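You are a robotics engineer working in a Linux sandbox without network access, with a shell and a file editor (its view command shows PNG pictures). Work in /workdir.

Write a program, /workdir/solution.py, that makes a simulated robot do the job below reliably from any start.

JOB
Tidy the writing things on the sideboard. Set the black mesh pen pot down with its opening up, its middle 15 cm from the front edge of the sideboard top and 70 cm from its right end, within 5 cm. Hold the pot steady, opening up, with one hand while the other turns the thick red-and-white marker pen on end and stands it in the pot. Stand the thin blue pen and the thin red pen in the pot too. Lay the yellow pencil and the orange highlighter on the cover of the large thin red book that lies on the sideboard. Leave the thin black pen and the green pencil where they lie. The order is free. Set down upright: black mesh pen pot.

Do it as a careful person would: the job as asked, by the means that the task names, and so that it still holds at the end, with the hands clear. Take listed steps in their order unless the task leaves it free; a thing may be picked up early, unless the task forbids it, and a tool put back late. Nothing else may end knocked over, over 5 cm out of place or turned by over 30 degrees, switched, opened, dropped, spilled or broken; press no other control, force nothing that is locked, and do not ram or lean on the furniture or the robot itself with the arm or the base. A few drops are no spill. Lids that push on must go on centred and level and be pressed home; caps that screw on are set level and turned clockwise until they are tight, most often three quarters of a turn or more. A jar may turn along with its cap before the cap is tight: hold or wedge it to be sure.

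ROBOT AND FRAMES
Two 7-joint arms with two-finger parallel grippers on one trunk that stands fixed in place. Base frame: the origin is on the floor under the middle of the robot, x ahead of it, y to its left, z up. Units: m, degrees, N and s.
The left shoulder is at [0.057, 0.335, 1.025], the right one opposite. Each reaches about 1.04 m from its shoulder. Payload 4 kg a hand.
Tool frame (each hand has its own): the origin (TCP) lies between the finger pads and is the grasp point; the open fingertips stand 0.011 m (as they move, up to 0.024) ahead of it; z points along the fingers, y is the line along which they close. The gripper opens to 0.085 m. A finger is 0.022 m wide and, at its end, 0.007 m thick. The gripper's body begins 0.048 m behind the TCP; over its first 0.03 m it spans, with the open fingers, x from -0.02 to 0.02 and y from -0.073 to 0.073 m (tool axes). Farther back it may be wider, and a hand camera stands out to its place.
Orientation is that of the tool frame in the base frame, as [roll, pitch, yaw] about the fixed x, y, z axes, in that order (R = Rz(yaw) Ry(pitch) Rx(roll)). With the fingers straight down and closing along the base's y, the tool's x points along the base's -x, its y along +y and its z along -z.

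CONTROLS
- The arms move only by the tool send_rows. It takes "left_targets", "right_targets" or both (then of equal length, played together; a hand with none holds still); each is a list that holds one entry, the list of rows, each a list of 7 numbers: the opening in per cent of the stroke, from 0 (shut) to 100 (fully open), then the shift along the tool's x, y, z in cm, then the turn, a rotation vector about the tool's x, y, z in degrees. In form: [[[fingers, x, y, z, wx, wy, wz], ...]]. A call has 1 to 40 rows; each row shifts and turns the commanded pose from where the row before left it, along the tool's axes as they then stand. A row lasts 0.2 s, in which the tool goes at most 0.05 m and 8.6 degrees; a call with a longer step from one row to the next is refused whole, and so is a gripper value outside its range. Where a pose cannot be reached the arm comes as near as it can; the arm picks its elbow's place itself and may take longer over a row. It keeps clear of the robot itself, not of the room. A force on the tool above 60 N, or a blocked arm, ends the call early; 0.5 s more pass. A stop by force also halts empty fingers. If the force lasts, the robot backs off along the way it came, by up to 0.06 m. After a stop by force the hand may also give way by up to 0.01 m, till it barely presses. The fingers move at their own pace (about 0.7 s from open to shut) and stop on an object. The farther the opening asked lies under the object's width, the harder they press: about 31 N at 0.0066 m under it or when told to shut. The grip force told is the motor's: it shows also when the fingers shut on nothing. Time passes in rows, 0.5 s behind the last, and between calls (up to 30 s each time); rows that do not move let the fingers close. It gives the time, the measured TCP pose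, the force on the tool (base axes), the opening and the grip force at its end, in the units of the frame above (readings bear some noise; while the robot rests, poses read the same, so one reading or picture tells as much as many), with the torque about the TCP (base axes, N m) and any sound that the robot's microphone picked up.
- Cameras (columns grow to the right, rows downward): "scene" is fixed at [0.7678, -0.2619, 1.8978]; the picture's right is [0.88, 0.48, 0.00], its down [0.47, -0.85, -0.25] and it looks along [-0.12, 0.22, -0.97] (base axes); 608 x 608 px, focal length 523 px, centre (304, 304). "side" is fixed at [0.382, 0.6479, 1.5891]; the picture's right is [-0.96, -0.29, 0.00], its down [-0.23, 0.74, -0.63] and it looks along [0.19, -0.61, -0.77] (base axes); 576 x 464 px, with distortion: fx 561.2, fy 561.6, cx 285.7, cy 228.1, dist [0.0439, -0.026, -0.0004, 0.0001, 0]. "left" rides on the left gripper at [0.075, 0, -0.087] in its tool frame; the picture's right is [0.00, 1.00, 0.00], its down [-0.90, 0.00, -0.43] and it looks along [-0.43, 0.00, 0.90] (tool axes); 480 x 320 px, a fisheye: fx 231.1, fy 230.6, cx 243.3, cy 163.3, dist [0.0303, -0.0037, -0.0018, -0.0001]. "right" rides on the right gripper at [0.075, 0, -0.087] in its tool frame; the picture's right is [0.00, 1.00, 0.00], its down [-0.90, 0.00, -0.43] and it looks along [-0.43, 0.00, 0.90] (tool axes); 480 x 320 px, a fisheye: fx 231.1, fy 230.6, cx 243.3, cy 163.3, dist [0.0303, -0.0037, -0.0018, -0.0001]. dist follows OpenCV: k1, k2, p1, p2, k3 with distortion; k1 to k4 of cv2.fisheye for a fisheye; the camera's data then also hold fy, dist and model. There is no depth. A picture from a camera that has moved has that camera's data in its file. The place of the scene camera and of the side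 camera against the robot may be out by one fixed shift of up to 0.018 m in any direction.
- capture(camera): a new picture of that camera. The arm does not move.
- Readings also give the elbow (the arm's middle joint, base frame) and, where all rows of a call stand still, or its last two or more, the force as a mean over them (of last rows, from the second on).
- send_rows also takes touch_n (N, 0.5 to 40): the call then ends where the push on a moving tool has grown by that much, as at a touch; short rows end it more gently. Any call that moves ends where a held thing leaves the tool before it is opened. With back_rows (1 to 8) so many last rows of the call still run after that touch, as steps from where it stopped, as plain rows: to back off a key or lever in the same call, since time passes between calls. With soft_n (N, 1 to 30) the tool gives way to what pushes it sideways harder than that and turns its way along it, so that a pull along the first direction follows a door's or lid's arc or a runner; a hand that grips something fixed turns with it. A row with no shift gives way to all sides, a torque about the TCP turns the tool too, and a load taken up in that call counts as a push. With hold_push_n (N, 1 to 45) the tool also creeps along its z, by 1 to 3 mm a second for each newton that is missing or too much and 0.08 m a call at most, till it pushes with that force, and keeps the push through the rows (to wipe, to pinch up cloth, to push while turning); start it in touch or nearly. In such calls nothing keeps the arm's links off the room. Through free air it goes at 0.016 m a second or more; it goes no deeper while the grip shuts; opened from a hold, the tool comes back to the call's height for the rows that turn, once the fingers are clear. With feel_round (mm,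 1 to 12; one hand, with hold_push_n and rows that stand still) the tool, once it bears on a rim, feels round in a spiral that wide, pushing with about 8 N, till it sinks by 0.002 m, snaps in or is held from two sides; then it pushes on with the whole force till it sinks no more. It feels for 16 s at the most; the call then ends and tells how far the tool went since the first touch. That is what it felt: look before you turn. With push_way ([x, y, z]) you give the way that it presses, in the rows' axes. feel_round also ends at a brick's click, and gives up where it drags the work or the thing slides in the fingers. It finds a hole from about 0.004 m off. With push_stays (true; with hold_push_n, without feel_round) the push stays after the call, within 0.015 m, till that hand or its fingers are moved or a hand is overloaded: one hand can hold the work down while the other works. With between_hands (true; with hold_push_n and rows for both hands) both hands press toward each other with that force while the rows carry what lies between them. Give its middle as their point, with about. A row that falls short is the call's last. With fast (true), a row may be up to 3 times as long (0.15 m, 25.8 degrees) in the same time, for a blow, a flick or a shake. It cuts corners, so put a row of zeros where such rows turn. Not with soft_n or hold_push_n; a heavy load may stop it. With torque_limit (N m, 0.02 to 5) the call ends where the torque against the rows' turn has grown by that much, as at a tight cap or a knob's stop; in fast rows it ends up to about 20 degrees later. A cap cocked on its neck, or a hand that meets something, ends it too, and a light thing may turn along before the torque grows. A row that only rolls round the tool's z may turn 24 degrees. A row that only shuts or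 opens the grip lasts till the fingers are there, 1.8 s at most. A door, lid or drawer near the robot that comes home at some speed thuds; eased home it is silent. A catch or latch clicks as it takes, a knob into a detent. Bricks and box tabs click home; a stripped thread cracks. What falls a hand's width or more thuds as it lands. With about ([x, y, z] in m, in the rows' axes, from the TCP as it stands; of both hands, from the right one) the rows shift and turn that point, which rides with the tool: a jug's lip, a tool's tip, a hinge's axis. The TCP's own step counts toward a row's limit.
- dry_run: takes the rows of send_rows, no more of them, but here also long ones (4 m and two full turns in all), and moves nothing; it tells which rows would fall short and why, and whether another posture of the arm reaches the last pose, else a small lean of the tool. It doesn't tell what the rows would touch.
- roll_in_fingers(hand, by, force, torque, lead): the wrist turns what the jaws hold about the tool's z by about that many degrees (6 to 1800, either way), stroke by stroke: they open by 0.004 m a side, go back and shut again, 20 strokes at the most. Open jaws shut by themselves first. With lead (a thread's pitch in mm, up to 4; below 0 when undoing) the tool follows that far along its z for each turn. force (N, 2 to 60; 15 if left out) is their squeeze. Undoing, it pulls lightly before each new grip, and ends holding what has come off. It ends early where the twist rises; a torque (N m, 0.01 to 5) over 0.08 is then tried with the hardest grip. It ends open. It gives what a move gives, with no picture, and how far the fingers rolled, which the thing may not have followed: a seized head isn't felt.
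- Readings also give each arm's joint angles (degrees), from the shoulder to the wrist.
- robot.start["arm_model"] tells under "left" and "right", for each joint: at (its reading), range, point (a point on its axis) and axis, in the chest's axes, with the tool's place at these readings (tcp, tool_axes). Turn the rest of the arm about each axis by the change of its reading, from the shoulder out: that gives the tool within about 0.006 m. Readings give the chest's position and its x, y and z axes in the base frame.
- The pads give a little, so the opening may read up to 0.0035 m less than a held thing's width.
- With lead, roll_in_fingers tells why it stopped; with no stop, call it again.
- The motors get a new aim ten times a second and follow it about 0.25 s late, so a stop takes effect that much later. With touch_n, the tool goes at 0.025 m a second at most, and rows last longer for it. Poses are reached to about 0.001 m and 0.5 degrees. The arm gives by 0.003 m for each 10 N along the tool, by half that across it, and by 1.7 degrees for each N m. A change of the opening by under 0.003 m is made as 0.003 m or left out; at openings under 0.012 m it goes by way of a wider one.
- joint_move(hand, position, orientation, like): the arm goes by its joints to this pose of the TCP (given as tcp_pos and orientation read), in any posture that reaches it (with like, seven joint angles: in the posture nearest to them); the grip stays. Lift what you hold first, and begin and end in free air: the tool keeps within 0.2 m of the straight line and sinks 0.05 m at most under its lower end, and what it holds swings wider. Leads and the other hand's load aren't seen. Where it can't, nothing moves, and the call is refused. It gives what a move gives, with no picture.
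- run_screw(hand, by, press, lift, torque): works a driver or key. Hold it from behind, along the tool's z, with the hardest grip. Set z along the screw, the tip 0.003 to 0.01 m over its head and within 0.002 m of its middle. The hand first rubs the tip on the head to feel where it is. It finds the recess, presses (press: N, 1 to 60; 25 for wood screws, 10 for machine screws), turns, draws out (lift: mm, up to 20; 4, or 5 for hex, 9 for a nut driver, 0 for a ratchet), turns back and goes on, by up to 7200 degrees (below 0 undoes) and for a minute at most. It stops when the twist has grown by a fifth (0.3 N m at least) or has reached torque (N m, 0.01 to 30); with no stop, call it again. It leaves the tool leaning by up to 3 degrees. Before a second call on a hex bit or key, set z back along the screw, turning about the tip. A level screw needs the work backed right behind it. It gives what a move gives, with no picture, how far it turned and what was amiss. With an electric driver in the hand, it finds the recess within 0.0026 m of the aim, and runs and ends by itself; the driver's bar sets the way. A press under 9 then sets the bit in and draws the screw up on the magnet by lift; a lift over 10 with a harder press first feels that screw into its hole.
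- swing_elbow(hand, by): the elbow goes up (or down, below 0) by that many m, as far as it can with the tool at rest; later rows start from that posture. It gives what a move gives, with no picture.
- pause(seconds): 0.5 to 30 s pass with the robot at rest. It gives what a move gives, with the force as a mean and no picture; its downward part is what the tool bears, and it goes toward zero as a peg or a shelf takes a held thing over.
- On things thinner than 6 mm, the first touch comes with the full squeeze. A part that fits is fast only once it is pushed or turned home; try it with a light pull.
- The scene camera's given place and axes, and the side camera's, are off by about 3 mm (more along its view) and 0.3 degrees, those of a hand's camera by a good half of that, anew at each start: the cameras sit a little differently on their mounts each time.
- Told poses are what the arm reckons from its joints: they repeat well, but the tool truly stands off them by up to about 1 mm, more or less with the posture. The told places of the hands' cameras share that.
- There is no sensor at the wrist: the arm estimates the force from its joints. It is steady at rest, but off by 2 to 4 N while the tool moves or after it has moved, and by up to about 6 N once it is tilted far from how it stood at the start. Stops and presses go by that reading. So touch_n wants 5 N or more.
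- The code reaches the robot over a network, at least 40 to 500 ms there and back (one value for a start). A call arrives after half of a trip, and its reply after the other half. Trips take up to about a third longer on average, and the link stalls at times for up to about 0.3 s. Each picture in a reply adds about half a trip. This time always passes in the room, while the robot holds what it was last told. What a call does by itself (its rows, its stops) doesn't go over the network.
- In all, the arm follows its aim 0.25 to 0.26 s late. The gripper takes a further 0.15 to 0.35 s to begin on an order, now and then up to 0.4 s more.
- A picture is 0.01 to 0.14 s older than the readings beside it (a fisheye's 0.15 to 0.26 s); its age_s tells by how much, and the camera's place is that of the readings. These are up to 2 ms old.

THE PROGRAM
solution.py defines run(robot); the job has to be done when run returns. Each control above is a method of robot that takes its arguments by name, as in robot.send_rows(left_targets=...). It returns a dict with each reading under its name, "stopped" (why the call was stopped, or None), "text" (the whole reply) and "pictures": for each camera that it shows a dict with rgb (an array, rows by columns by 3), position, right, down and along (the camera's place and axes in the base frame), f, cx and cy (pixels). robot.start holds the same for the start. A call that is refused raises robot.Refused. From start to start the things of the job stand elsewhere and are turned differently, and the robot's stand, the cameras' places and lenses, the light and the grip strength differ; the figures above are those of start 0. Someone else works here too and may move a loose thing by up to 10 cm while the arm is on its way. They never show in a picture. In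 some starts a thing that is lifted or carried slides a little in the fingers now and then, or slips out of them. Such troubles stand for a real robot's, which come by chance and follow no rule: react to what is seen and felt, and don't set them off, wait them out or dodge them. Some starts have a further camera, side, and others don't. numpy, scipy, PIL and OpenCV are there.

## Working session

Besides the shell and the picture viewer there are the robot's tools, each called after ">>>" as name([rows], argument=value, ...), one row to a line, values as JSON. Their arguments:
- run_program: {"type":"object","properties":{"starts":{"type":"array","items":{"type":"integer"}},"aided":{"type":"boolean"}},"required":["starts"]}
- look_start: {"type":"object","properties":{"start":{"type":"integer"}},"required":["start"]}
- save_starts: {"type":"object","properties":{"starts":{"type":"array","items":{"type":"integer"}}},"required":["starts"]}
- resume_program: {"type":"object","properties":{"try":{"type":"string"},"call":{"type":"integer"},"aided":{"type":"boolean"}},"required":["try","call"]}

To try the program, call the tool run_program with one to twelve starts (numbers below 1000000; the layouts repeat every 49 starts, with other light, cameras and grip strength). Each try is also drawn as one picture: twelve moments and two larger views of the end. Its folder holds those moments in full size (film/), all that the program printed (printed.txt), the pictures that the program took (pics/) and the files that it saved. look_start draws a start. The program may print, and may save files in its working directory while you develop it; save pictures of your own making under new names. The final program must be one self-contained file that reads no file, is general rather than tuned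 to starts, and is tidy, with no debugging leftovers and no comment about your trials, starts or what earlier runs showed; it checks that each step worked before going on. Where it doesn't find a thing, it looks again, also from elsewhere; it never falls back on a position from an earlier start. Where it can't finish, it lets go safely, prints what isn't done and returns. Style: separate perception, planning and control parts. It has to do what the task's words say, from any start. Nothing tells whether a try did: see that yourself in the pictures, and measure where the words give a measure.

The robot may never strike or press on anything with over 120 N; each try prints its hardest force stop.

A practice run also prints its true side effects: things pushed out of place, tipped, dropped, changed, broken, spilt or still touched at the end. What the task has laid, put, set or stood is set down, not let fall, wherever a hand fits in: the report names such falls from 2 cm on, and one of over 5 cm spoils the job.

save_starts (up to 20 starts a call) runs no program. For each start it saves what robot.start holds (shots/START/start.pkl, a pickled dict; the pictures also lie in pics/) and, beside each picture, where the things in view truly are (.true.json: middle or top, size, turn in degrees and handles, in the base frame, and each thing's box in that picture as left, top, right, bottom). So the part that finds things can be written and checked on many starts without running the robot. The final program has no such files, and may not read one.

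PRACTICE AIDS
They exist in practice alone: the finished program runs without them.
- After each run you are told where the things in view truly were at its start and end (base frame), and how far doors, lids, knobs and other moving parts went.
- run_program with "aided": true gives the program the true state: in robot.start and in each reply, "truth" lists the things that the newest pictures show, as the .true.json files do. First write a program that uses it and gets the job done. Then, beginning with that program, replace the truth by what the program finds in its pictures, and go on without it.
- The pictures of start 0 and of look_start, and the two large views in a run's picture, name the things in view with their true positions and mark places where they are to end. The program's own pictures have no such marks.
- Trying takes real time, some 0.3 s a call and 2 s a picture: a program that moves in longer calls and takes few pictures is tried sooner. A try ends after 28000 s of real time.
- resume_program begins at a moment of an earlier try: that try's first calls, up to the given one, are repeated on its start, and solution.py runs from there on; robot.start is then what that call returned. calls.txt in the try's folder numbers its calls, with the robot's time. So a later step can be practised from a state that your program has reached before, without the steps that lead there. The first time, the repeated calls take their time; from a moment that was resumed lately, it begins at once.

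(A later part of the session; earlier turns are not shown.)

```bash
            return np.where(free, 10 * np.linalg.norm(ends.mean(-2) - preferred, axis=-1), np.inf)

        return centres, cost

    def lay(self, joints, start, held, opening, spots):
        """Plans to lay a held thing level on one of the spots."""
        centres, spot_cost = spots
        now = held.to_base(start)
        dip = np.degrees(np.arcsin(now.axis[2]))
        level = turn(unit(np.cross(UP, now.axis)), dip) @ start.axes
        options = []
        for yaw in range(-180, 180, 15):
            axes = turn(UP, yaw) @ level
            half = held.kind.length / 2 * (axes @ held.axis)
            costs = spot_cost(np.stack([centres - half, centres + half], 1))
            for centre, cost in zip(centres[np.isfinite(costs)], costs[np.isfinite(costs)]):
                pose = Pose(centre - axes @ held.centre, axes)
                stretch = self.arm.stretch(pose.backed(0.02))
                if stretch < LONGEST_STRETCH - 0.002:
                    cost += abs(yaw) / 120 + max(stretch - 0.68, 0) * 25 + 3 * level_distance(now.centre, centre)
                    options.append((cost, yaw, pose))
        load, routes = held.spheres(), {}
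        for _, yaw, pose in sorted(options, key=lambda option: option[0])[:600]:
            if routes.get(yaw, 0) >= 2 or self.hand_room([pose, pose.backed(0.04)], opening, load, True).min() < 0.008:
                continue
            if sum(routes.values()) >= 14:
                return
            routes[yaw] = routes.get(yaw, 0) + 1
            above = pose.shifted(0.019 * UP)
            found = self.route(joints, start, above, 2 * held.kind.radius, load)
            if found is not None:
                rest = leg(above, pose) + leg(pose, pose.backed(HOVER))
                end = self.trace(found[1], rest)
                if end is not None:
                    yield Plan(found[0], pose, found[0] + rest, end)

    def insertions(self, held, current):
        """Ways to stand a held pen in the pot past what is in it, best first."""
        world, kind = self.world, held.kind
        down = held.axis * -np.sign(held.axis @ (0, 0, -0.3) + held.axis[0])
        tip = held.centre + kind.length / 2 * down
        grip_tilt = np.degrees(np.arctan2(down[2], -down[0]))
        opening = 2 * kind.radius + 0.014
        floor = world.pot + POT_FLOOR * UP + np.vstack(
            [[0, 0, 0]] + [r * heading(np.arange(0, 360, 360 / n)) for r, n in ((0.009, 8), (0.017, 16), (0.023, 20))])
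        natural = bearing(world.pot - self.arm.shoulder) * 1.5
        options = []
        for yaw, lean, sway in itertools.product(range(-120, 121, 12), (0, 6, 12), (0, -8, 8)):
            axes = turn(heading(float(yaw)), sway) @ tool_axes(yaw, 90 - grip_tilt - lean)
            rising = -axes @ down
            shaft = floor[:, None] + np.linspace(0, 0.17, 18)[:, None] * rising
            inside = shaft[..., 2] < TOP_HEIGHT + POT_HEIGHT + 0.005
            room = np.where(inside, POT_INNER_RADIUS - np.linalg.norm((shaft - world.pot)[..., :2], axis=-1), 1).min(1)
            for other in world.standing.values():
                room = np.minimum(room, other.distance(shaft).min(1))
            room -= kind.radius
            for i in np.argsort(-room)[:4]:
                seated = Pose(floor[i] - axes @ tip, axes)
                if room[i] > 0 and self.arm.stretch(seated) < 0.71:
                    cost = 300 * max(0.011 - room[i], 0) + abs(yaw - natural) / 70 + abs(sway) / 30 + \
                        abs(lean - 12) / 25 + angle_between(current.axes, axes) / 150
                    options.append((cost, seated, rising))
        free = []
        for cost, seated, rising in sorted(options, key=lambda option: option[0])[:250]:
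            entry = seated.shifted((POT_HEIGHT + 0.018) / rising[2] * rising)
            away = -unit(seated.axes[:, 2] * (1, 1, 0) + 0.1 * seated.axes[:, 0] * (1, 1, 0))
            way = Insertion(entry.shifted(0.085 * away + 0.005 * UP), entry, seated,
                            seated.shifted(0.04 * away + 0.075 * UP), opening)
            poses = [seated] + leg(seated, entry) + leg(seated, way.clear, 0.02)
            room = self.hand_room(poses, opening).min()
            if room >= 0:
                free.append((cost + 200 * max(0.008 - room, 0), way))
        return [way for _, way in sorted(free, key=lambda option: option[0])]

    def stand(self, joints, start, held, look_first):
        """Plans to stand a held pen in the pot; they stop first in front of it, or else right over it."""
        tried = []
        for way in self.insertions(held, start):
            if any(angle_between(way.seated.axes, axes) < 13 for axes in tried):
                continue
            if len(tried) >= 8:
                return
            tried.append(way.seated.axes)
            stop = way.view if look_first else way.entry
            found = self.route(joints, start, stop, 2 * held.kind.radius, held.spheres())
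            if found is not None:
                rest = leg(stop, way.entry) + leg(way.entry, way.seated) + leg(way.seated, way.clear)
                end = self.trace(found[1], rest)
                if end is not None:
                    yield Plan(found[0], way, found[0] + rest, end)

    @staticmethod
    def pot_grip(foot, yaw):
        return Pose(foot + POT_GRIP_HEIGHT * UP - POT_GRIP_SHORT * heading(float(yaw)), tool_axes(yaw, 70))

    @staticmethod
    def before_pot(grip):
        return grip.backed(0.095).shifted(0.015 * UP)

    def can_close_in(self, grip):
        """Whether the open hand gets round the pot at this pose without meeting anything else."""
        poses = leg(self.before_pot(grip), grip.backed(0.05), 0.015) + leg(grip.backed(0.05), grip, 0.015)
        return self.among(replace(self.world, pot=None)).hand_room(poses, STROKE).min() >= 0

    def take_pot(self, joints, start, opening, goal, hold_yaws):
        """Plans to take the pot round its wall and bring it to the goal, ending at one of the yaws."""
        foot = self.world.pot
        facing = bearing(start.axes[:, 2])
        at_pot = level_distance(start.position, foot) < 0.16
        for hold_yaw in hold_yaws:
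            preferred = facing if at_pot else hold_yaw
            for yaw in sorted(range(-120, 121, 15), key=lambda y: abs(y - preferred))[:9]:
                grip = self.pot_grip(foot, yaw)
                if self.arm.stretch(grip) > 0.70 or not self.can_close_in(grip):
                    continue
                before = self.before_pot(grip)
                found = self.route(joints, start, before, max(opening, STROKE))
                closing_in = leg(before, grip)
                gripped = None if found is None else self.trace(found[1], closing_in)
                rest = None if gripped is None else self.carry_pot(gripped, grip, goal, hold_yaw)
                if rest is not None:
                    yield Plan(found[0], (grip, rest), found[0] + closing_in + rest.path, rest.joints)
                    break

    def carry_pot(self, joints, grip, goal, yaw):
        """The plan to carry the held pot low to the goal, or None."""
        load = pot_spheres(grip, self.world.pot, self.world.standing.values())
        around, end = self.among(self.world.without_pot()), self.pot_grip(goal, yaw)
        if around.hand_room([end], STROKE, load, True)[0] < 0.002 or \
                not self.among(self.world.with_pot_at(goal)).can_close_in(end):
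            return None
        for height in POT_CARRY_HEIGHTS:
            first, last = grip.shifted(height * UP), end.shifted(height * UP)
            path = leg(grip, first, 0.005) + leg(first, last, 0.015)
            if around.hand_room(path, STROKE, load, True).min() >= 0.002 and \
                    around.hand_room(leg(first, last, 0.015), STROKE, load).min() >= 0:
                lowering = leg(last, end)
                final = self.trace(joints, path + lowering)
                if final is not None:
                    return Plan(path, end, path + lowering, final)
        return None


E
cat > dev/plantest.py <<'E'
import sys; sys.path.insert(0,'/workdir/dev')
from common import load
import time
for f in ['00_head','10_geometry','20_perception','30_planning']: exec(open(f'/workdir/src/{f}.py').read())
np.set_printoptions(precision=3,suppress=True,linewidth=200)
def truth(th):
    top=np.array([t for t in th if t['name']=='sideboard top'][0]['top'])
    T={}
    for t in th:
        n={'marker pen':'marker','highlighter':'highlighter','pen pot':'pot'}.get(t['name'])
        if t['name']=='pen' and t['centre'][0]<top[0]+0.1: n='red pen' if 'blue pen' in T else 'blue pen'
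        if t['name']=='pencil' and t['centre'][1]<top[1]+0.25: n='yellow pencil'
        if t['name']=='paperback' and t['size'][0]<0.011: n='book'
        if n: T[n]=(np.array(t['centre']),t['yaw'])
    T['black pen']=(top+[0.159,-0.088,0.005],-90);T['green pencil']=(top+[0.142,0.3,0.004],-90)
    return top,T
def make(s):
    st,th=load(s); top,T=truth(th)
    w=World(top[0]-0.21,top[0]+0.21,top[1]-0.7,top[1]+0.7,pot=np.array([*T['pot'][0][:2],0.8]),book=Book(np.array([*T['book'][0][:2],0.822]),heading(94.)))
    for n in KINDS: w.lying[n]=Rod(n,np.array([*T[n][0][:2],0.8+KINDS[n].radius]),heading(float(T[n][1])))
    g=plane_grid((-.13,-.13),(.13,.13),0,0.02).reshape(-1,3)[:,:2]; w.plant=g[np.linalg.norm(g,axis=1)<0.13]+top[:2]+(0.042,0.56)
    arms={h:Arm(st['arm_model'][h],st['chest position'],st['chest axes']) for h in HANDS}
    q={}
    for h in HANDS:
        q0=np.array(HOME_POSTURE); q[h]=arms[h].follow(q0,leg(arms[h].forward(q0)[0],HOME[h]))[-1]
    return w,arms,q
def desc(g):
    a=g.held.axis; tilt=np.degrees(np.arctan2(a[2]*np.sign(a[0]),abs(a[0])))
    return f"c{g.cost:.1f} t{tilt:.0f} r{np.degrees(np.arcsin(g.pose.axes[2,1])):.0f} o{g.opening*1000:.0f}"
if __name__=='__main__':
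  for s in [int(a) for a in sys.argv[1:]] or range(49):
    w,arms,q=make(s); o=f'{s:2d}'
    def P(h,qq=None,ww=None): return Planner(arms[h],ww or w,arms[OTHER[h]].spheres(q[OTHER[h]] if qq is None else qq,STROKE))
    def book(name):
        t=time.time(); opts=sorted([(P(h).grasps(w.lying[name],False,HOME[h]),h) for h in HANDS],key=lambda o:(o[0][0].cost if o[0] else 99)+(o[1]=='left')*1.0)
        for gs,h in opts:
            pl=next(P(h).pick(q[h],HOME[h],0.04,gs,lambda p,j,g:p.lay(j,g.lifted,g.held,g.opening,p.spots_on_book(name))),None)
            if pl: 
                pose=pl.path[-1].backed(-HOVER); w.lying[name]=pl.action.held.to_base(pose)
                return f" |{name[:3]} {h[0]} {desc(pl.action)} m{w.book.margin(w.lying[name].points(2)).min()*1000:.0f} {time.time()-t:.0f}s"
        return f" |{name[:3]} NONE({[len(g) for g,h in opts]}) {time.time()-t:.0f}s"
    o+=book('yellow pencil')+book('highlighter')
    t=time.time(); ok=False
    for pp in P('left').take_pot(q['left'],HOME['left'],STROKE,w.pot_goal,(-60,-75,-45,-90)):
        w2=w.with_pot_at(w.pot_goal); p=P('right',pp.joints,w2)
        pl=next(p.pick(q['right'],HOME['right'],0.04,p.grasps(w.lying['marker'],True,HOME['right']),lambda p,j,g:p.stand(j,g.lifted,g.held,True)),None)
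        if pl: ok=True; break
    o+=f" |pot {bearing(pp.action[0].axes[:,2]):.0f}>{bearing(pp.action[1].action.axes[:,2]):.0f}"+(f" mar {desc(pl.action)} y{bearing(pl.path[-1].axes[:,2]):.0f}" if ok else ' mar NONE')+f" {time.time()-t:.0f}s"
    w=w.with_pot_at(w.pot_goal).without('marker')
    if not w.is_on_book('highlighter'): o+=book('highlighter')
    def lean(n,az,r):
        a=w.pot+POT_FLOOR*UP-heading(az)*(0.0365-r); b=w.pot+0.098*UP+heading(az)*(0.0365-r); d=unit(b-a); return Rod(n,a+d*KINDS[n].length/2,d)
    w.standing['marker']=lean('marker',bearing(pl.path[-1].axes[:,2]) if ok else 50.,0.0085)
    for n in ['blue pen','red pen']:
        t=time.time(); p=P('left')
        pl=next(p.pick(q['left'],HOME['left'],0.04,p.grasps(w.lying[n],True,HOME['left']),lambda p,j,g:p.stand(j,g.lifted,g.held,True)),None)
        o+=f" |{n[:3]} "+(f"{desc(pl.action)} y{bearing(pl.path[-1].axes[:,2]):.0f}" if pl else 'NONE')+f" {time.time()-t:.0f}s"
        w=w.without(n)
    print(o,flush=True)
E
export OMP_NUM_THREADS=1; (python3 dev/plantest.py $(seq 0 24) > dev/a.txt 2>&1 &  python3 dev/plantest.py $(seq 25 48) > dev/b.txt 2>&1; wait); cat dev/a.txt dev/b.txt
```

```text
 0 |yel r c0.6 t0 r0 o24 m45 1s |hig r c3.5 t-27 r-10 o33 m49 1s |pot -60>-60 mar c0.9 t-18 r0 o33 y60 1s |blu c0.4 t-18 r0 o26 y-36 1s |red c0.7 t-18 r0 o26 y-60 1s
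 1 |yel r c0.7 t-0 r0 o24 m44 1s |hig r c0.7 t9 r0 o33 m36 1s |pot -45>-60 mar c0.6 t-18 r0 o33 y60 1s |blu c0.4 t-18 r0 o26 y-60 1s |red c0.4 t-18 r0 o26 y-60 1s
 2 |yel r c0.3 t-0 r0 o24 m35 1s |hig r c1.8 t18 r-5 o33 m49 1s |pot -60>-60 mar c1.0 t-18 r0 o33 y60 1s |blu c0.4 t-18 r0 o26 y-36 1s |red c0.7 t-10 r0 o26 y12 1s
 3 |yel r c0.6 t-0 r0 o24 m45 1s |hig l c1.4 t36 r0 o33 m36 1s |pot -60>-60 mar c0.5 t-18 r0 o33 y48 1s |blu c0.4 t-18 r0 o26 y-48 1s |red c0.5 t-18 r0 o26 y-48 1s
 4 |yel r c0.3 t0 r0 o24 m34 1s |hig r c8.7 t45 r-10 o47 m40 3s |pot -60>-60 mar c1.0 t-18 r0 o33 y48 1s |blu c0.7 t-10 r0 o26 y-36 1s |red c0.8 t-10 r0 o26 y-36 1s
 5 |yel r c0.6 t0 r0 o24 m45 1s |hig r c0.6 t18 r0 o33 m37 1s |pot -60>-60 mar c0.4 t-18 r0 o33 y48 1s |blu c0.4 t-18 r0 o26 y-36 1s |red c0.4 t-18 r0 o26 y-36 1s
 6 |yel r c0.0 t0 r0 o24 m43 1s |hig r c0.6 t0 r0 o33 m42 1s |pot -60>-60 mar c1.0 t-18 r0 o33 y60 1s |blu c0.4 t-18 r0 o26 y-36 1s |red c0.7 t-10 r0 o26 y12 1s
 7 |yel r c0.6 t-0 r0 o24 m46 1s |hig r c6.4 t45 r0 o47 m37 1s |pot -60>-60 mar c1.0 t-18 r0 o33 y48 1s |blu c0.8 t-10 r0 o26 y-36 1s |red c0.9 t-18 r0 o26 y-72 1s
 8 |yel r c0.0 t-0 r0 o24 m32 1s |hig r c0.6 t-0 r0 o33 m32 1s |pot -60>-60 mar c1.0 t-18 r0 o33 y60 1s |blu c0.4 t-18 r0 o26 y-36 1s |red c0.4 t-18 r0 o26 y-36 1s
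 9 |yel r c0.0 t0 r0 o24 m37 1s |hig r c0.3 t0 r0 o33 m33 1s |pot -60>-60 mar c1.0 t-18 r0 o33 y48 1s |blu c0.7 t-10 r0 o26 y-36 1s |red c0.7 t0 r0 o26 y-36 1s
10 |yel r c0.4 t9 r0 o24 m35 1s |hig r c4.0 t-27 r-15 o33 m36 2s |pot -60>-60 mar c1.0 t-18 r0 o33 y48 1s |blu c0.6 t-18 r0 o26 y-36 1s |red c0.7 t0 r0 o26 y-36 1s
11 |yel r c0.0 t0 r0 o24 m44 1s |hig r c3.8 t9 r20 o27 m45 1s |pot -60>-60 mar c1.0 t-18 r0 o33 y48 1s |blu c0.4 t-18 r0 o26 y-48 1s |red c0.5 t-18 r0 o26 y-48 1s
12 |yel r c0.0 t-0 r0 o24 m40 1s |hig r c0.4 t0 r0 o33 m43 1s |pot -30>-60 mar c0.7 t-10 r0 o33 y60 1s |blu c0.4 t-18 r0 o26 y-60 1s |red c0.7 t-18 r0 o26 y-60 1s
13 |yel r c0.6 t-0 r0 o24 m47 1s |hig r c1.7 t45 r0 o33 m37 2s |pot -60>-60 mar c0.4 t-18 r0 o33 y48 1s |blu c0.4 t-18 r0 o26 y-36 1s |red c0.4 t-18 r0 o26 y-36 1s
14 |yel r c0.0 t0 r0 o24 m34 1s |hig l c1.3 t36 r0 o33 m25 1s |pot -60>-60 mar c1.0 t-18 r0 o33 y60 1s |blu c0.4 t-18 r0 o26 y-84 1s |red c0.6 t-18 r0 o26 y-60 1s
15 |yel r c0.0 t0 r0 o24 m39 1s |hig r c1.6 t27 r0 o33 m48 1s |pot -45>-60 mar c1.0 t-18 r0 o33 y60 1s |blu c0.4 t-18 r0 o26 y-36 1s |red c0.7 t-10 r0 o26 y12 1s
16 |yel r c4.0 t36 r0 o31 m46 1s |hig r c0.4 t-0 r0 o33 m37 1s |pot -60>-60 mar c1.0 t-18 r0 o33 y60 1s |blu c0.4 t-18 r0 o26 y-36 1s |red c0.7 t-18 r0 o26 y-60 1s
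17 |yel r c0.7 t-0 r0 o24 m44 1s |hig r c0.8 t27 r0 o33 m36 1s |pot -60>-60 mar c1.0 t-18 r0 o33 y60 1s |blu c0.4 t-18 r0 o26 y-36 1s |red c0.7 t-10 r0 o26 y-60 1s
18 |yel r c0.0 t-0 r0 o24 m32 1s |hig r c0.5 t9 r0 o33 m42 1s |pot -60>-60 mar c1.0 t-18 r0 o33 y60 1s |blu c0.4 t-18 r0 o26 y-36 1s |red c0.7 t-10 r0 o26 y12 1s
19 |yel r c0.0 t0 r0 o24 m44 1s |hig r c0.7 t18 r0 o33 m51 1s |pot -60>-60 mar c0.5 t-18 r0 o33 y60 1s |blu c0.4 t-18 r0 o26 y-84 1s |red c0.4 t-18 r0 o26 y-60 1s
20 |yel r c0.6 t9 r0 o24 m42 1s |hig r c0.9 t27 r0 o33 m36 1s |pot -60>-60 mar c1.0 t-18 r0 o33 y48 1s |blu c0.7 t-10 r0 o26 y-36 1s |red c0.7 t-10 r0 o26 y-36 1s
21 |yel r c0.4 t0 r0 o24 m34 1s |hig r c2.3 t18 r-5 o33 m49 1s |pot -60>-60 mar c0.8 t-10 r0 o33 y48 1s |blu c0.4 t-18 r0 o26 y-48 1s |red c0.8 t-10 r0 o26 y-48 1s
22 |yel r c0.0 t0 r0 o24 m37 1s |hig r c0.0 t0 r0 o33 m40 1s |pot -60>-60 mar c1.0 t-18 r0 o33 y48 1s |blu c0.7 t-10 r0 o26 y-36 1s |red c0.7 t0 r0 o26 y-36 1s
23 |yel r c0.4 t0 r0 o24 m33 1s |hig r c1.5 t-18 r0 o33 m51 1s |pot -60>-60 mar c1.0 t-18 r0 o33 y48 1s |blu c0.4 t-18 r0 o26 y-48 1s |red c0.5 t-18 r0 o26 y-12 1s
24 |yel r c0.7 t0 r0 o24 m44 1s |hig l c3.3 t36 r-10 o33 m17 2s |pot -60>-60 mar c0.9 t-18 r0 o33 y96 2s |blu c0.4 t-18 r0 o26 y-36 1s |red c0.6 t-18 r0 o26 y12 1s
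25 |yel r c0.3 t-0 r0 o24 m39 1s |hig r c0.5 t9 r0 o33 m41 1s |pot -45>-60 mar c1.0 t-18 r0 o33 y60 1s |blu c1.0 t-18 r0 o26 y24 2s |red c0.6 t-18 r0 o26 y12 1s
26 |yel r c0.4 t-0 r0 o24 m38 1s |hig r c2.7 t18 r-10 o33 m45 1s |pot -45>-60 mar c1.0 t-18 r0 o33 y60 1s |blu c0.4 t-18 r0 o26 y-60 1s |red c0.5 t-18 r0 o26 y-60 1s
27 |yel r c0.3 t0 r0 o24 m36 1s |hig l c3.0 t36 r-10 o33 m22 2s |pot -60>-60 mar c1.0 t-18 r0 o33 y48 1s |blu c0.7 t-10 r0 o26 y-36 1s |red c0.7 t-18 r0 o26 y-36 1s
28 |yel r c0.0 t0 r0 o24 m44 1s |hig l c0.9 t27 r0 o33 m13 1s |pot -45>-60 mar c2.6 t0 r-10 o33 y48 1s |blu c0.7 t-18 r0 o26 y-36 1s |red c0.7 t-10 r0 o26 y-48 1s
29 |yel r c0.4 t-0 r0 o24 m35 1s |hig r c8.0 t36 r10 o47 m40 2s |pot -60>-60 mar c1.0 t-18 r0 o33 y48 1s |blu c0.7 t-10 r0 o26 y-36 1s |red c0.7 t0 r0 o26 y-36 1s
30 |yel r c0.4 t-0 r0 o24 m38 1s |hig r c1.7 t45 r0 o33 m40 1s |pot -45>-60 mar c1.0 t-18 r0 o33 y48 1s |blu c0.7 t-10 r0 o26 y-36 1s |red c0.7 t0 r0 o26 y-36 1s
31 |yel r c0.4 t-0 r0 o24 m37 1s |hig r c3.1 t-18 r-10 o33 m35 2s |pot -45>-60 mar c0.6 t-18 r0 o33 y48 1s |blu c0.4 t-18 r0 o26 y-48 1s |red c0.4 t-18 r0 o26 y-48 1s
32 |yel r c0.3 t0 r0 o24 m44 1s |hig r c0.5 t-0 r0 o33 m44 1s |pot -45>-60 mar c0.6 t-18 r0 o33 y48 1s |blu c0.4 t-18 r0 o26 y-48 1s |red c0.4 t-18 r0 o26 y-48 1s
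33 |yel r c0.3 t-0 r0 o24 m38 1s |hig r c0.6 t18 r0 o33 m34 1s |pot -60>-60 mar c1.0 t-18 r0 o33 y60 1s |blu c0.4 t-18 r0 o26 y-84 1s |red c0.5 t-18 r0 o26 y-60 1s
34 |yel r c0.0 t-0 r0 o24 m42 1s |hig r c0.0 t-0 r0 o33 m41 1s |pot -45>-60 mar c1.0 t-18 r0 o33 y60 1s |blu c0.4 t-18 r0 o26 y-60 1s |red c0.4 t-18 r0 o26 y-60 1s
35 |yel r c0.3 t0 r0 o24 m33 1s |hig r c0.7 t18 r0 o33 m41 1s |pot -60>-60 mar c1.0 t-18 r0 o33 y60 1s |blu c0.4 t-18 r0 o26 y-36 1s |red c0.7 t-18 r0 o26 y-60 1s
36 |yel r c0.0 t0 r0 o24 m37 1s |hig NONE([62, 0]) 2s |pot -60>-60 mar c1.0 t-18 r0 o33 y48 1s |hig l c3.2 t45 r-10 o33 m28 1s |blu c0.7 t-10 r0 o26 y-36 1s |red c0.9 t-18 r0 o26 y-60 1s
37 |yel r c0.3 t0 r0 o24 m36 1s |hig r c1.1 t18 r0 o33 m46 2s |pot -60>-60 mar c0.7 t-10 r0 o33 y48 1s |blu c0.4 t-18 r0 o26 y-48 1s |red c0.7 t-10 r0 o26 y-48 1s
38 |yel r c0.6 t0 r0 o24 m44 1s |hig r c0.0 t0 r0 o33 m36 1s |pot -60>-60 mar c1.0 t-18 r0 o33 y60 1s |blu c0.4 t-18 r0 o26 y-48 1s |red c0.5 t-18 r0 o26 y-48 1s
39 |yel r c0.6 t0 r0 o24 m46 1s |hig r c0.7 t18 r0 o33 m33 1s |pot -60>-60 mar c0.7 t-10 r0 o33 y48 1s |blu c0.4 t-18 r0 o26 y-48 1s |red c0.4 t-18 r0 o26 y-48 1s
40 |yel r c0.4 t-0 r0 o24 m43 1s |hig r c0.6 t-0 r0 o33 m42 1s |pot -45>-60 mar c0.6 t-18 r0 o33 y60 1s |blu c0.8 t-18 r0 o26 y-72 1s |red c0.4 t-18 r0 o26 y-60 1s
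41 |yel r c0.3 t-0 r0 o24 m37 1s |hig l c0.9 t27 r0 o33 m34 1s |pot -60>-60 mar c1.0 t-18 r0 o33 y60 1s |blu c1.0 t-18 r0 o26 y-84 2s |red c0.7 t-18 r0 o26 y-48 1s
42 |yel r c0.3 t0 r0 o24 m34 1s |hig r c3.8 t-18 r-15 o33 m30 1s |pot -60>-60 mar c1.0 t-18 r0 o33 y48 1s |blu c0.7 t-10 r0 o26 y-36 1s |red c1.0 t-18 r0 o26 y-72 1s
43 |yel r c0.3 t-0 r0 o24 m38 1s |hig r c0.3 t-0 r0 o33 m34 1s |pot -45>-60 mar c0.9 t-18 r0 o33 y84 2s |blu c0.4 t-18 r0 o26 y-60 1s |red c0.4 t-18 r0 o26 y-60 1s
44 |yel r c1.3 t-18 r0 o24 m44 1s |hig r c0.4 t-0 r0 o33 m37 1s |pot -45>-60 mar c1.0 t-18 r0 o33 y60 1s |blu c0.4 t-18 r0 o26 y-60 1s |red c0.4 t-18 r0 o26 y-60 1s
45 |yel r c0.6 t-0 r0 o24 m45 1s |hig r c0.9 t18 r0 o33 m37 1s |pot -60>-60 mar c1.0 t-18 r0 o33 y60 1s |blu c1.0 t-18 r0 o26 y-60 1s |red c0.6 t-18 r0 o26 y-60 1s
46 |yel r c0.4 t0 r0 o24 m40 1s |hig r c1.9 t45 r0 o33 m47 1s |pot -60>-60 mar c1.0 t-18 r0 o33 y60 1s |blu c0.4 t-18 r0 o26 y-36 1s |red c0.4 t-18 r0 o26 y-36 1s
47 |yel r c1.0 t0 r0 o24 m45 1s |hig r c0.3 t-0 r0 o33 m31 1s |pot -60>-60 mar c1.0 t-18 r0 o33 y48 1s |blu c0.7 t-10 r0 o26 y-36 1s |red c0.8 t-18 r0 o26 y-36 1s
48 |yel r c0.7 t9 r0 o24 m44 1s |hig r c4.0 t-27 r-15 o33 m49 3s |pot -60>-60 mar c1.0 t-18 r0 o33 y60 1s |blu c0.4 t-18 r0 o26 y-36 1s |red c0.7 t-10 r0 o26 y-60 1s
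```

```bash
cd /workdir; ls; ls src dev runs; cat src/00_head.py src/10_geometry.py
```

```text
dev
pics
runs
shots
solution.py
src
start0
dev:
a.txt
b.txt
common.py
explib.py
iktest.py
m0.png
m1.png
m2.png
m3.png
m4.png
mont.py
o0.png
o1.png
plantest.py
ptest.py
v.png

runs:
004_start0
005_start0
006_start0

src:
00_head.py
10_geometry.py
20_perception.py
30_planning.py
"""Tidy the writing things on the sideboard.

The file has four parts: geometry and the robot's shape, perception, planning and control.
Lengths are in metres, angles in degrees, and places in the robot's base frame.
"""
import itertools
from dataclasses import dataclass, field, replace

import cv2
import numpy as np
from scipy.optimize import least_squares
from scipy.spatial import cKDTree
from scipy.spatial.transform import Rotation

# ======================================================================================
# The job and the shapes of its things
# ======================================================================================

POT_FROM_FRONT = 0.15
POT_FROM_RIGHT = 0.70

TOP_HEIGHT = 0.80
POT_RADIUS = 0.040
POT_INNER_RADIUS = 0.0365
POT_HEIGHT = 0.098
POT_FLOOR = 0.004
BOOK_SIZE = (0.20, 0.26)
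BOOK_TOP = 0.022
PLANT_HEIGHT = 0.25


@dataclass(frozen=True)
class Kind:
    """A pen-shaped thing. Its bands are (colour, from, to) along the axis, measured from the middle."""
    length: float
    radius: float
    bands: tuple


def ballpoint(colour):
    return Kind(0.142, 0.005, ((colour, -0.062, 0.020), ("dark", 0.020, 0.054)))


def pencil(colour):
    return Kind(0.172, 0.004, ((colour, -0.068, 0.068),))


KINDS = {
    "marker": Kind(0.135, 0.0085, (("white", -0.059, 0.020), ("red", 0.023, 0.066), ("red", -0.0675, -0.059))),
    "blue pen": ballpoint("blue"),
    "red pen": ballpoint("red"),
    "black pen": Kind(0.142, 0.005, (("dark", -0.058, 0.058),)),
    "yellow pencil": pencil("yellow"),
    "green pencil": pencil("green"),
    "highlighter": Kind(0.122, 0.0085, (("orange", -0.054, 0.061), ("white", -0.061, -0.054))),
}
FOR_THE_BOOK = ("yellow pencil", "highlighter")
FOR_THE_POT = ("marker", "blue pen", "red pen")
HANDS = ("left", "right")
OTHER = {"left": "right", "right": "left"}


# ======================================================================================
# Geometry, the robot's shape and the model of the sideboard
# ======================================================================================

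UP = np.array([0.0, 0.0, 1.0])
AHEAD = np.array([1.0, 0.0, 0.0])
LEFTWARD = np.array([0.0, 1.0, 0.0])
FINGERS_DOWN = np.diag([1.0, -1.0, -1.0])

STROKE = 0.085
PAD_HALF_WIDTH = 0.011
PAD_THICKNESS = 0.007
PAD_SPHERES = 24
WRIST_BEHIND_TCP = 0.309


def unit(vectors):
    return vectors / (np.linalg.norm(vectors, axis=-1, keepdims=True) + 1e-12)


def heading(degrees):
    angle = np.radians(degrees)
    return np.stack([np.cos(angle), np.sin(angle), 0 * angle], -1)


def bearing(vector):
    return float(np.degrees(np.arctan2(vector[1], vector[0])))


def wrapped(degrees):
    return (degrees + 180) % 360 - 180


def turn(axis, degrees):
    return Rotation.from_rotvec(np.radians(degrees) * np.asarray(axis)).as_matrix()


def angle_between(first, second):
    return float(np.degrees(np.arccos(np.clip((np.trace(first.T @ second) - 1) / 2, -1, 1))))


def level_distance(first, second):
    return float(np.linalg.norm((first - second)[:2]))


def tool_axes(yaw, tilt):
    """The camera's side faces yaw, and the fingers swing from straight down toward it by tilt."""
    return turn(UP, yaw) @ turn(LEFTWARD, -tilt) @ FINGERS_DOWN


@dataclass(frozen=True)
class Pose:
    position: np.ndarray
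    axes: np.ndarray

    def to_base(self, points):
        return self.position + points @ self.axes.T

    def to_tool(self, points):
        return (points - self.position) @ self.axes

    def shifted(self, shift):
        return Pose(self.position + shift, self.axes)

    def backed(self, distance):
        return self.shifted(-distance * self.axes[:, 2])

    def yaw_and_lean(self):
        """The orientation as a turn about the vertical and a lean that turns with it."""
        rotation = Rotation.from_matrix(self.axes @ FINGERS_DOWN)
        _, _, z, w = rotation.as_quat()
        yaw = 2 * np.arctan2(z, w)
        return np.degrees(yaw), (Rotation.from_rotvec(-yaw * UP) * rotation).as_rotvec()


def blend(start, end, fractions, long_way=False):
    """Orientations between those of two poses. What the hand holds level stays level."""
    (yaw_a, lean_a), (yaw_b, lean_b) = start.yaw_and_lean(), end.yaw_and_lean()
    change = wrapped(yaw_b - yaw_a)
    if long_way:
        change -= np.copysign(360, change)
    part = np.asarray(fractions)[:, None]
    yaws = Rotation.from_rotvec(np.radians(yaw_a + part * change) * UP)
    return (yaws * Rotation.from_rotvec(lean_a + part * (lean_b - lean_a))).as_matrix() @ FINGERS_DOWN


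def leg(start, end, step=0.03, via=None, long_way=False):
    """Poses from just after start to end, each one row from the last; straight, or curved toward via."""
    middle = (start.position + end.position) / 2 if via is None else via
    control = 2 * middle - (start.position + end.position) / 2
    speed = 2 * max(np.linalg.norm(control - start.position), np.linalg.norm(end.position - control))
    coarse = blend(start, end, np.linspace(0, 1, 9), long_way)
    turning = 8 * max(angle_between(a, b) for a, b in zip(coarse, coarse[1:]))
    count = max(1, int(np.ceil(max(speed / step, turning / min(6.0, 300 * step)))))
    t = np.arange(1, count + 1)[:, None] / count
    positions = (1 - t) ** 2 * start.position + 2 * t * (1 - t) * control + t ** 2 * end.position
    return [Pose(p, axes) for p, axes in zip(positions, blend(start, end, t[:, 0], long_way))]


def fingertip_lead(opening):
    """How far the fingertips stand ahead of the TCP."""
    return float(np.interp(opening, (0.0, 0.017, 0.026, 0.043, 0.06, STROKE),
                           (0.0239, 0.0241, 0.0238, 0.0218, 0.0185, 0.0108)))


def fingertip_drop(axes, opening):
    """How far the lowest corner of the fingers lies under the TCP."""
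    corner = (PAD_HALF_WIDTH, opening / 2 + PAD_THICKNESS)
    return float(np.abs(axes[2, :2]) @ corner - axes[2, 2] * fingertip_lead(opening))


def hand_spheres(opening):
    """The hand as rows of (x, y, z, radius) in the tool frame; the pads come first."""
    half, tip = opening / 2, fingertip_lead(opening)
    knuckle = np.array([0, np.interp(opening, (0, STROKE), (0.054, 0.064)),
                        np.interp(opening, (0, STROKE), (-0.063, -0.084)), 0.012])
    joint = np.array([0, half + 0.024, tip - 0.045, 0.012])
    pad = [(x, half + 0.0035, tip - back, 0.0038) for x in (-0.0075, 0, 0.0075)
           for back in (0.0035, 0.012, 0.021, 0.030)]
    links = [joint + (knuckle - joint) * t for t in (0, 0.5, 1)]
    links += [(x, half + 0.008, tip - 0.044, 0.009) for x in (-0.007, 0.007)]
    links += [(x, (half + 0.018) / 2, (tip - 0.12) / 2, 0.011) for x in (-0.009, 0.009)]
    links += [(0, 0.018, -0.069, 0.023), (0, 0.036, -0.085, 0.016), (0.057, 0.028, -0.152, 0.025)]
    body = [(0.081, 0, -0.099, 0.019), (0.053, 0, -0.115, 0.013), (-0.042, 0, -0.101, 0.023)]
    body += [(0, 0, z, 0.040) for z in (-0.118, -0.145, -0.175, -0.205, -0.235)] + [(0, 0, -0.27, 0.046)]
    mirror = np.array([1, -1, 1, 1])
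    return np.vstack([pad, np.array(pad) * mirror, links, np.array(links) * mirror, body])


def placed(spheres, poses):
    """Spheres given in the tool frame, at each of the poses."""
    centres = np.array([pose.position for pose in poses])[:, None] + \
        spheres[:, :3] @ np.array([pose.axes.T for pose in poses])
    return np.dstack([centres, np.broadcast_to(spheres[:, 3], centres.shape[:2])])


class Arm:
    """Kinematics of one arm, to foresee the postures through which a path takes it."""

    def __init__(self, model, chest_position, chest_axes):
        chest = Pose(np.array(chest_position), np.array(chest_axes).T)
        self.readings = np.array(model["at"])
        self.limits = np.array(model["range"])
        self.points = chest.to_base(np.array(model["point"]))
        self.joint_axes = unit(np.array(model["axis"]) @ chest.axes.T)
        self.tool = Pose(chest.to_base(np.array(model["tcp"])), chest.axes @ np.array(model["tool_axes"]).T)
        self.shoulder = self.points[1]

    def forward(self, joints):
        turns = Rotation.from_rotvec(self.joint_axes * np.radians(joints - self.readings)[:, None]).as_matrix()
        rotation, shift = np.eye(3), np.zeros(3)
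        points, axes = np.empty((7, 3)), np.empty((7, 3))
        for i in range(7):
            points[i], axes[i] = rotation @ self.points[i] + shift, rotation @ self.joint_axes[i]
            rotation = rotation @ turns[i]
            shift = points[i] - rotation @ self.points[i]
        return Pose(rotation @ self.tool.position + shift, rotation @ self.tool.axes), points, axes

    def stretch(self, pose):
        """The distance from the shoulder to the wrist."""
        return float(np.linalg.norm(pose.backed(WRIST_BEHIND_TCP).position - self.shoulder))

    def follow(self, joints, path):
        """The postures along a path, by least joint motion; None if the arm falls short."""
        postures = []
        for target in path:
            for _ in range(12):
                pose, points, axes = self.forward(joints)
                twist = target.axes @ pose.axes.T
                spin = (twist - twist.T)[(2, 0, 1), (1, 2, 0)] / 2
                error = np.concatenate([target.position - pose.position, spin])
                if np.abs(error).max() < 0.001:
                    break
                jacobian = np.vstack([np.cross(axes, pose.position - points).T, axes.T])
                step = jacobian.T @ np.linalg.solve(jacobian @ jacobian.T + 0.0004 * np.eye(6), error)
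                joints = joints + np.degrees(step)
            if np.abs(error).max() > 0.003 or np.any(np.abs(joints - self.limits.mean(1)) > np.ptp(self.limits, axis=1) / 2 - 3):
                return None
            postures.append(joints)
        return postures

    def link_spheres(self, joints):
        _, points, _ = self.forward(joints)
        upper = np.linspace(points[1], points[3], 9)
        fore = np.linspace(points[3], points[5], 8)[1:]
        return np.column_stack([np.vstack([upper, fore]), [0.056] * 8 + [0.068] + [0.05] * 6 + [0.058]])

    def spheres(self, joints, opening):
        return np.vstack([self.link_spheres(joints), placed(hand_spheres(opening), [self.forward(joints)[0]])[0]])


@dataclass(frozen=True)
class Rod:
    """A pen-shaped thing, in the base frame or, while it is held, in the tool frame."""
    name: str
    centre: np.ndarray
    axis: np.ndarray

    @property
    def kind(self):
        return KINDS[self.name]

    def points(self, count):
        return self.centre + np.linspace(-0.5, 0.5, count)[:, None] * self.kind.length * self.axis

    def spheres(self):
        return np.column_stack([self.points(15), np.full(15, self.kind.radius)])

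    def distance(self, points):
        offset = points - self.centre
        reach = self.kind.length / 2 - self.kind.radius / 2
        along = np.clip(offset @ self.axis, -reach, reach)[..., None]
        return np.linalg.norm(offset - along * self.axis, axis=-1) - self.kind.radius

    def to_tool(self, pose):
        return Rod(self.name, pose.to_tool(self.centre), self.axis @ pose.axes)

    def to_base(self, pose):
        return Rod(self.name, pose.to_base(self.centre), pose.axes @ self.axis)


@dataclass(frozen=True)
class Book:
    """The middle of the red cover and the direction of its long side."""
    centre: np.ndarray
    axis: np.ndarray

    def margin(self, points):
        """How far inside the cover's outline the points are."""
        offset = points - self.centre
        return np.minimum(BOOK_SIZE[1] / 2 - np.abs(offset @ self.axis),
                          BOOK_SIZE[0] / 2 - np.abs(offset @ np.cross(UP, self.axis)))


@dataclass
class World:
    """The sideboard's top and what is known to be on it. A wall stands behind it and one to its left."""
    front: float
    back: float
    right: float
    left: float
    pot: np.ndarray = None
    book: Book = None
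    lying: dict = field(default_factory=dict)
    standing: dict = field(default_factory=dict)
    plant: np.ndarray = field(default_factory=lambda: np.empty((0, 2)))

    @property
    def pot_goal(self):
        return np.array([self.front + POT_FROM_FRONT, self.right + POT_FROM_RIGHT, TOP_HEIGHT])

    def margin(self, points):
        """How far inside the top's outline the points are."""
        x, y = points[..., 0], points[..., 1]
        return np.minimum.reduce([x - self.front, self.back - x, y - self.right, self.left - y])

    def is_on_book(self, name):
        rod = self.lying.get(name)
        return rod is not None and self.book is not None and self.book.margin(rod.points(2)).min() > 0.003

    def without(self, name):
        return replace(self, lying={key: rod for key, rod in self.lying.items() if key != name})

    def without_pot(self):
        return replace(self, pot=None, standing={})

    def with_pot_at(self, foot):
        standing = {name: replace(rod, centre=rod.centre + foot - self.pot) for name, rod in self.standing.items()}
        return replace(self, pot=foot, standing=standing)

    def clearance(self, spheres, resting=None):
        """The least room around the spheres of each row, beyond the margin that each obstacle is given.

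        The spheres picked by resting may come down on the top or the book.
        """
        points, radii = spheres[..., :3], spheres[..., 3]
        height = points[..., 2] - TOP_HEIGHT
        support = height - 0.003
        if self.book is not None:
            support = np.minimum(support, np.maximum(-self.book.margin(points) - 0.003, height - BOOK_TOP - 0.003))
        if resting is not None:
            support[..., resting] = 1.0
        gaps = [support, self.back - points[..., 0] - 0.006, self.left - points[..., 1] - 0.01]
        gaps += [rod.distance(points) - 0.002 for rod in (*self.lying.values(), *self.standing.values())]
        if self.pot is not None:
            beside = np.linalg.norm(points[..., :2] - self.pot[:2], axis=-1) - POT_RADIUS
            gaps.append(np.hypot(np.maximum(beside, 0), np.maximum(height - POT_HEIGHT, 0)) - 0.003)
        if len(self.plant):
            beside = cKDTree(self.plant).query(points[..., :2], distance_upper_bound=0.2)[0]
            gaps.append(np.maximum(beside - 0.015, height - PLANT_HEIGHT))
        return (np.minimum.reduce(gaps) - radii).min(-1)
```

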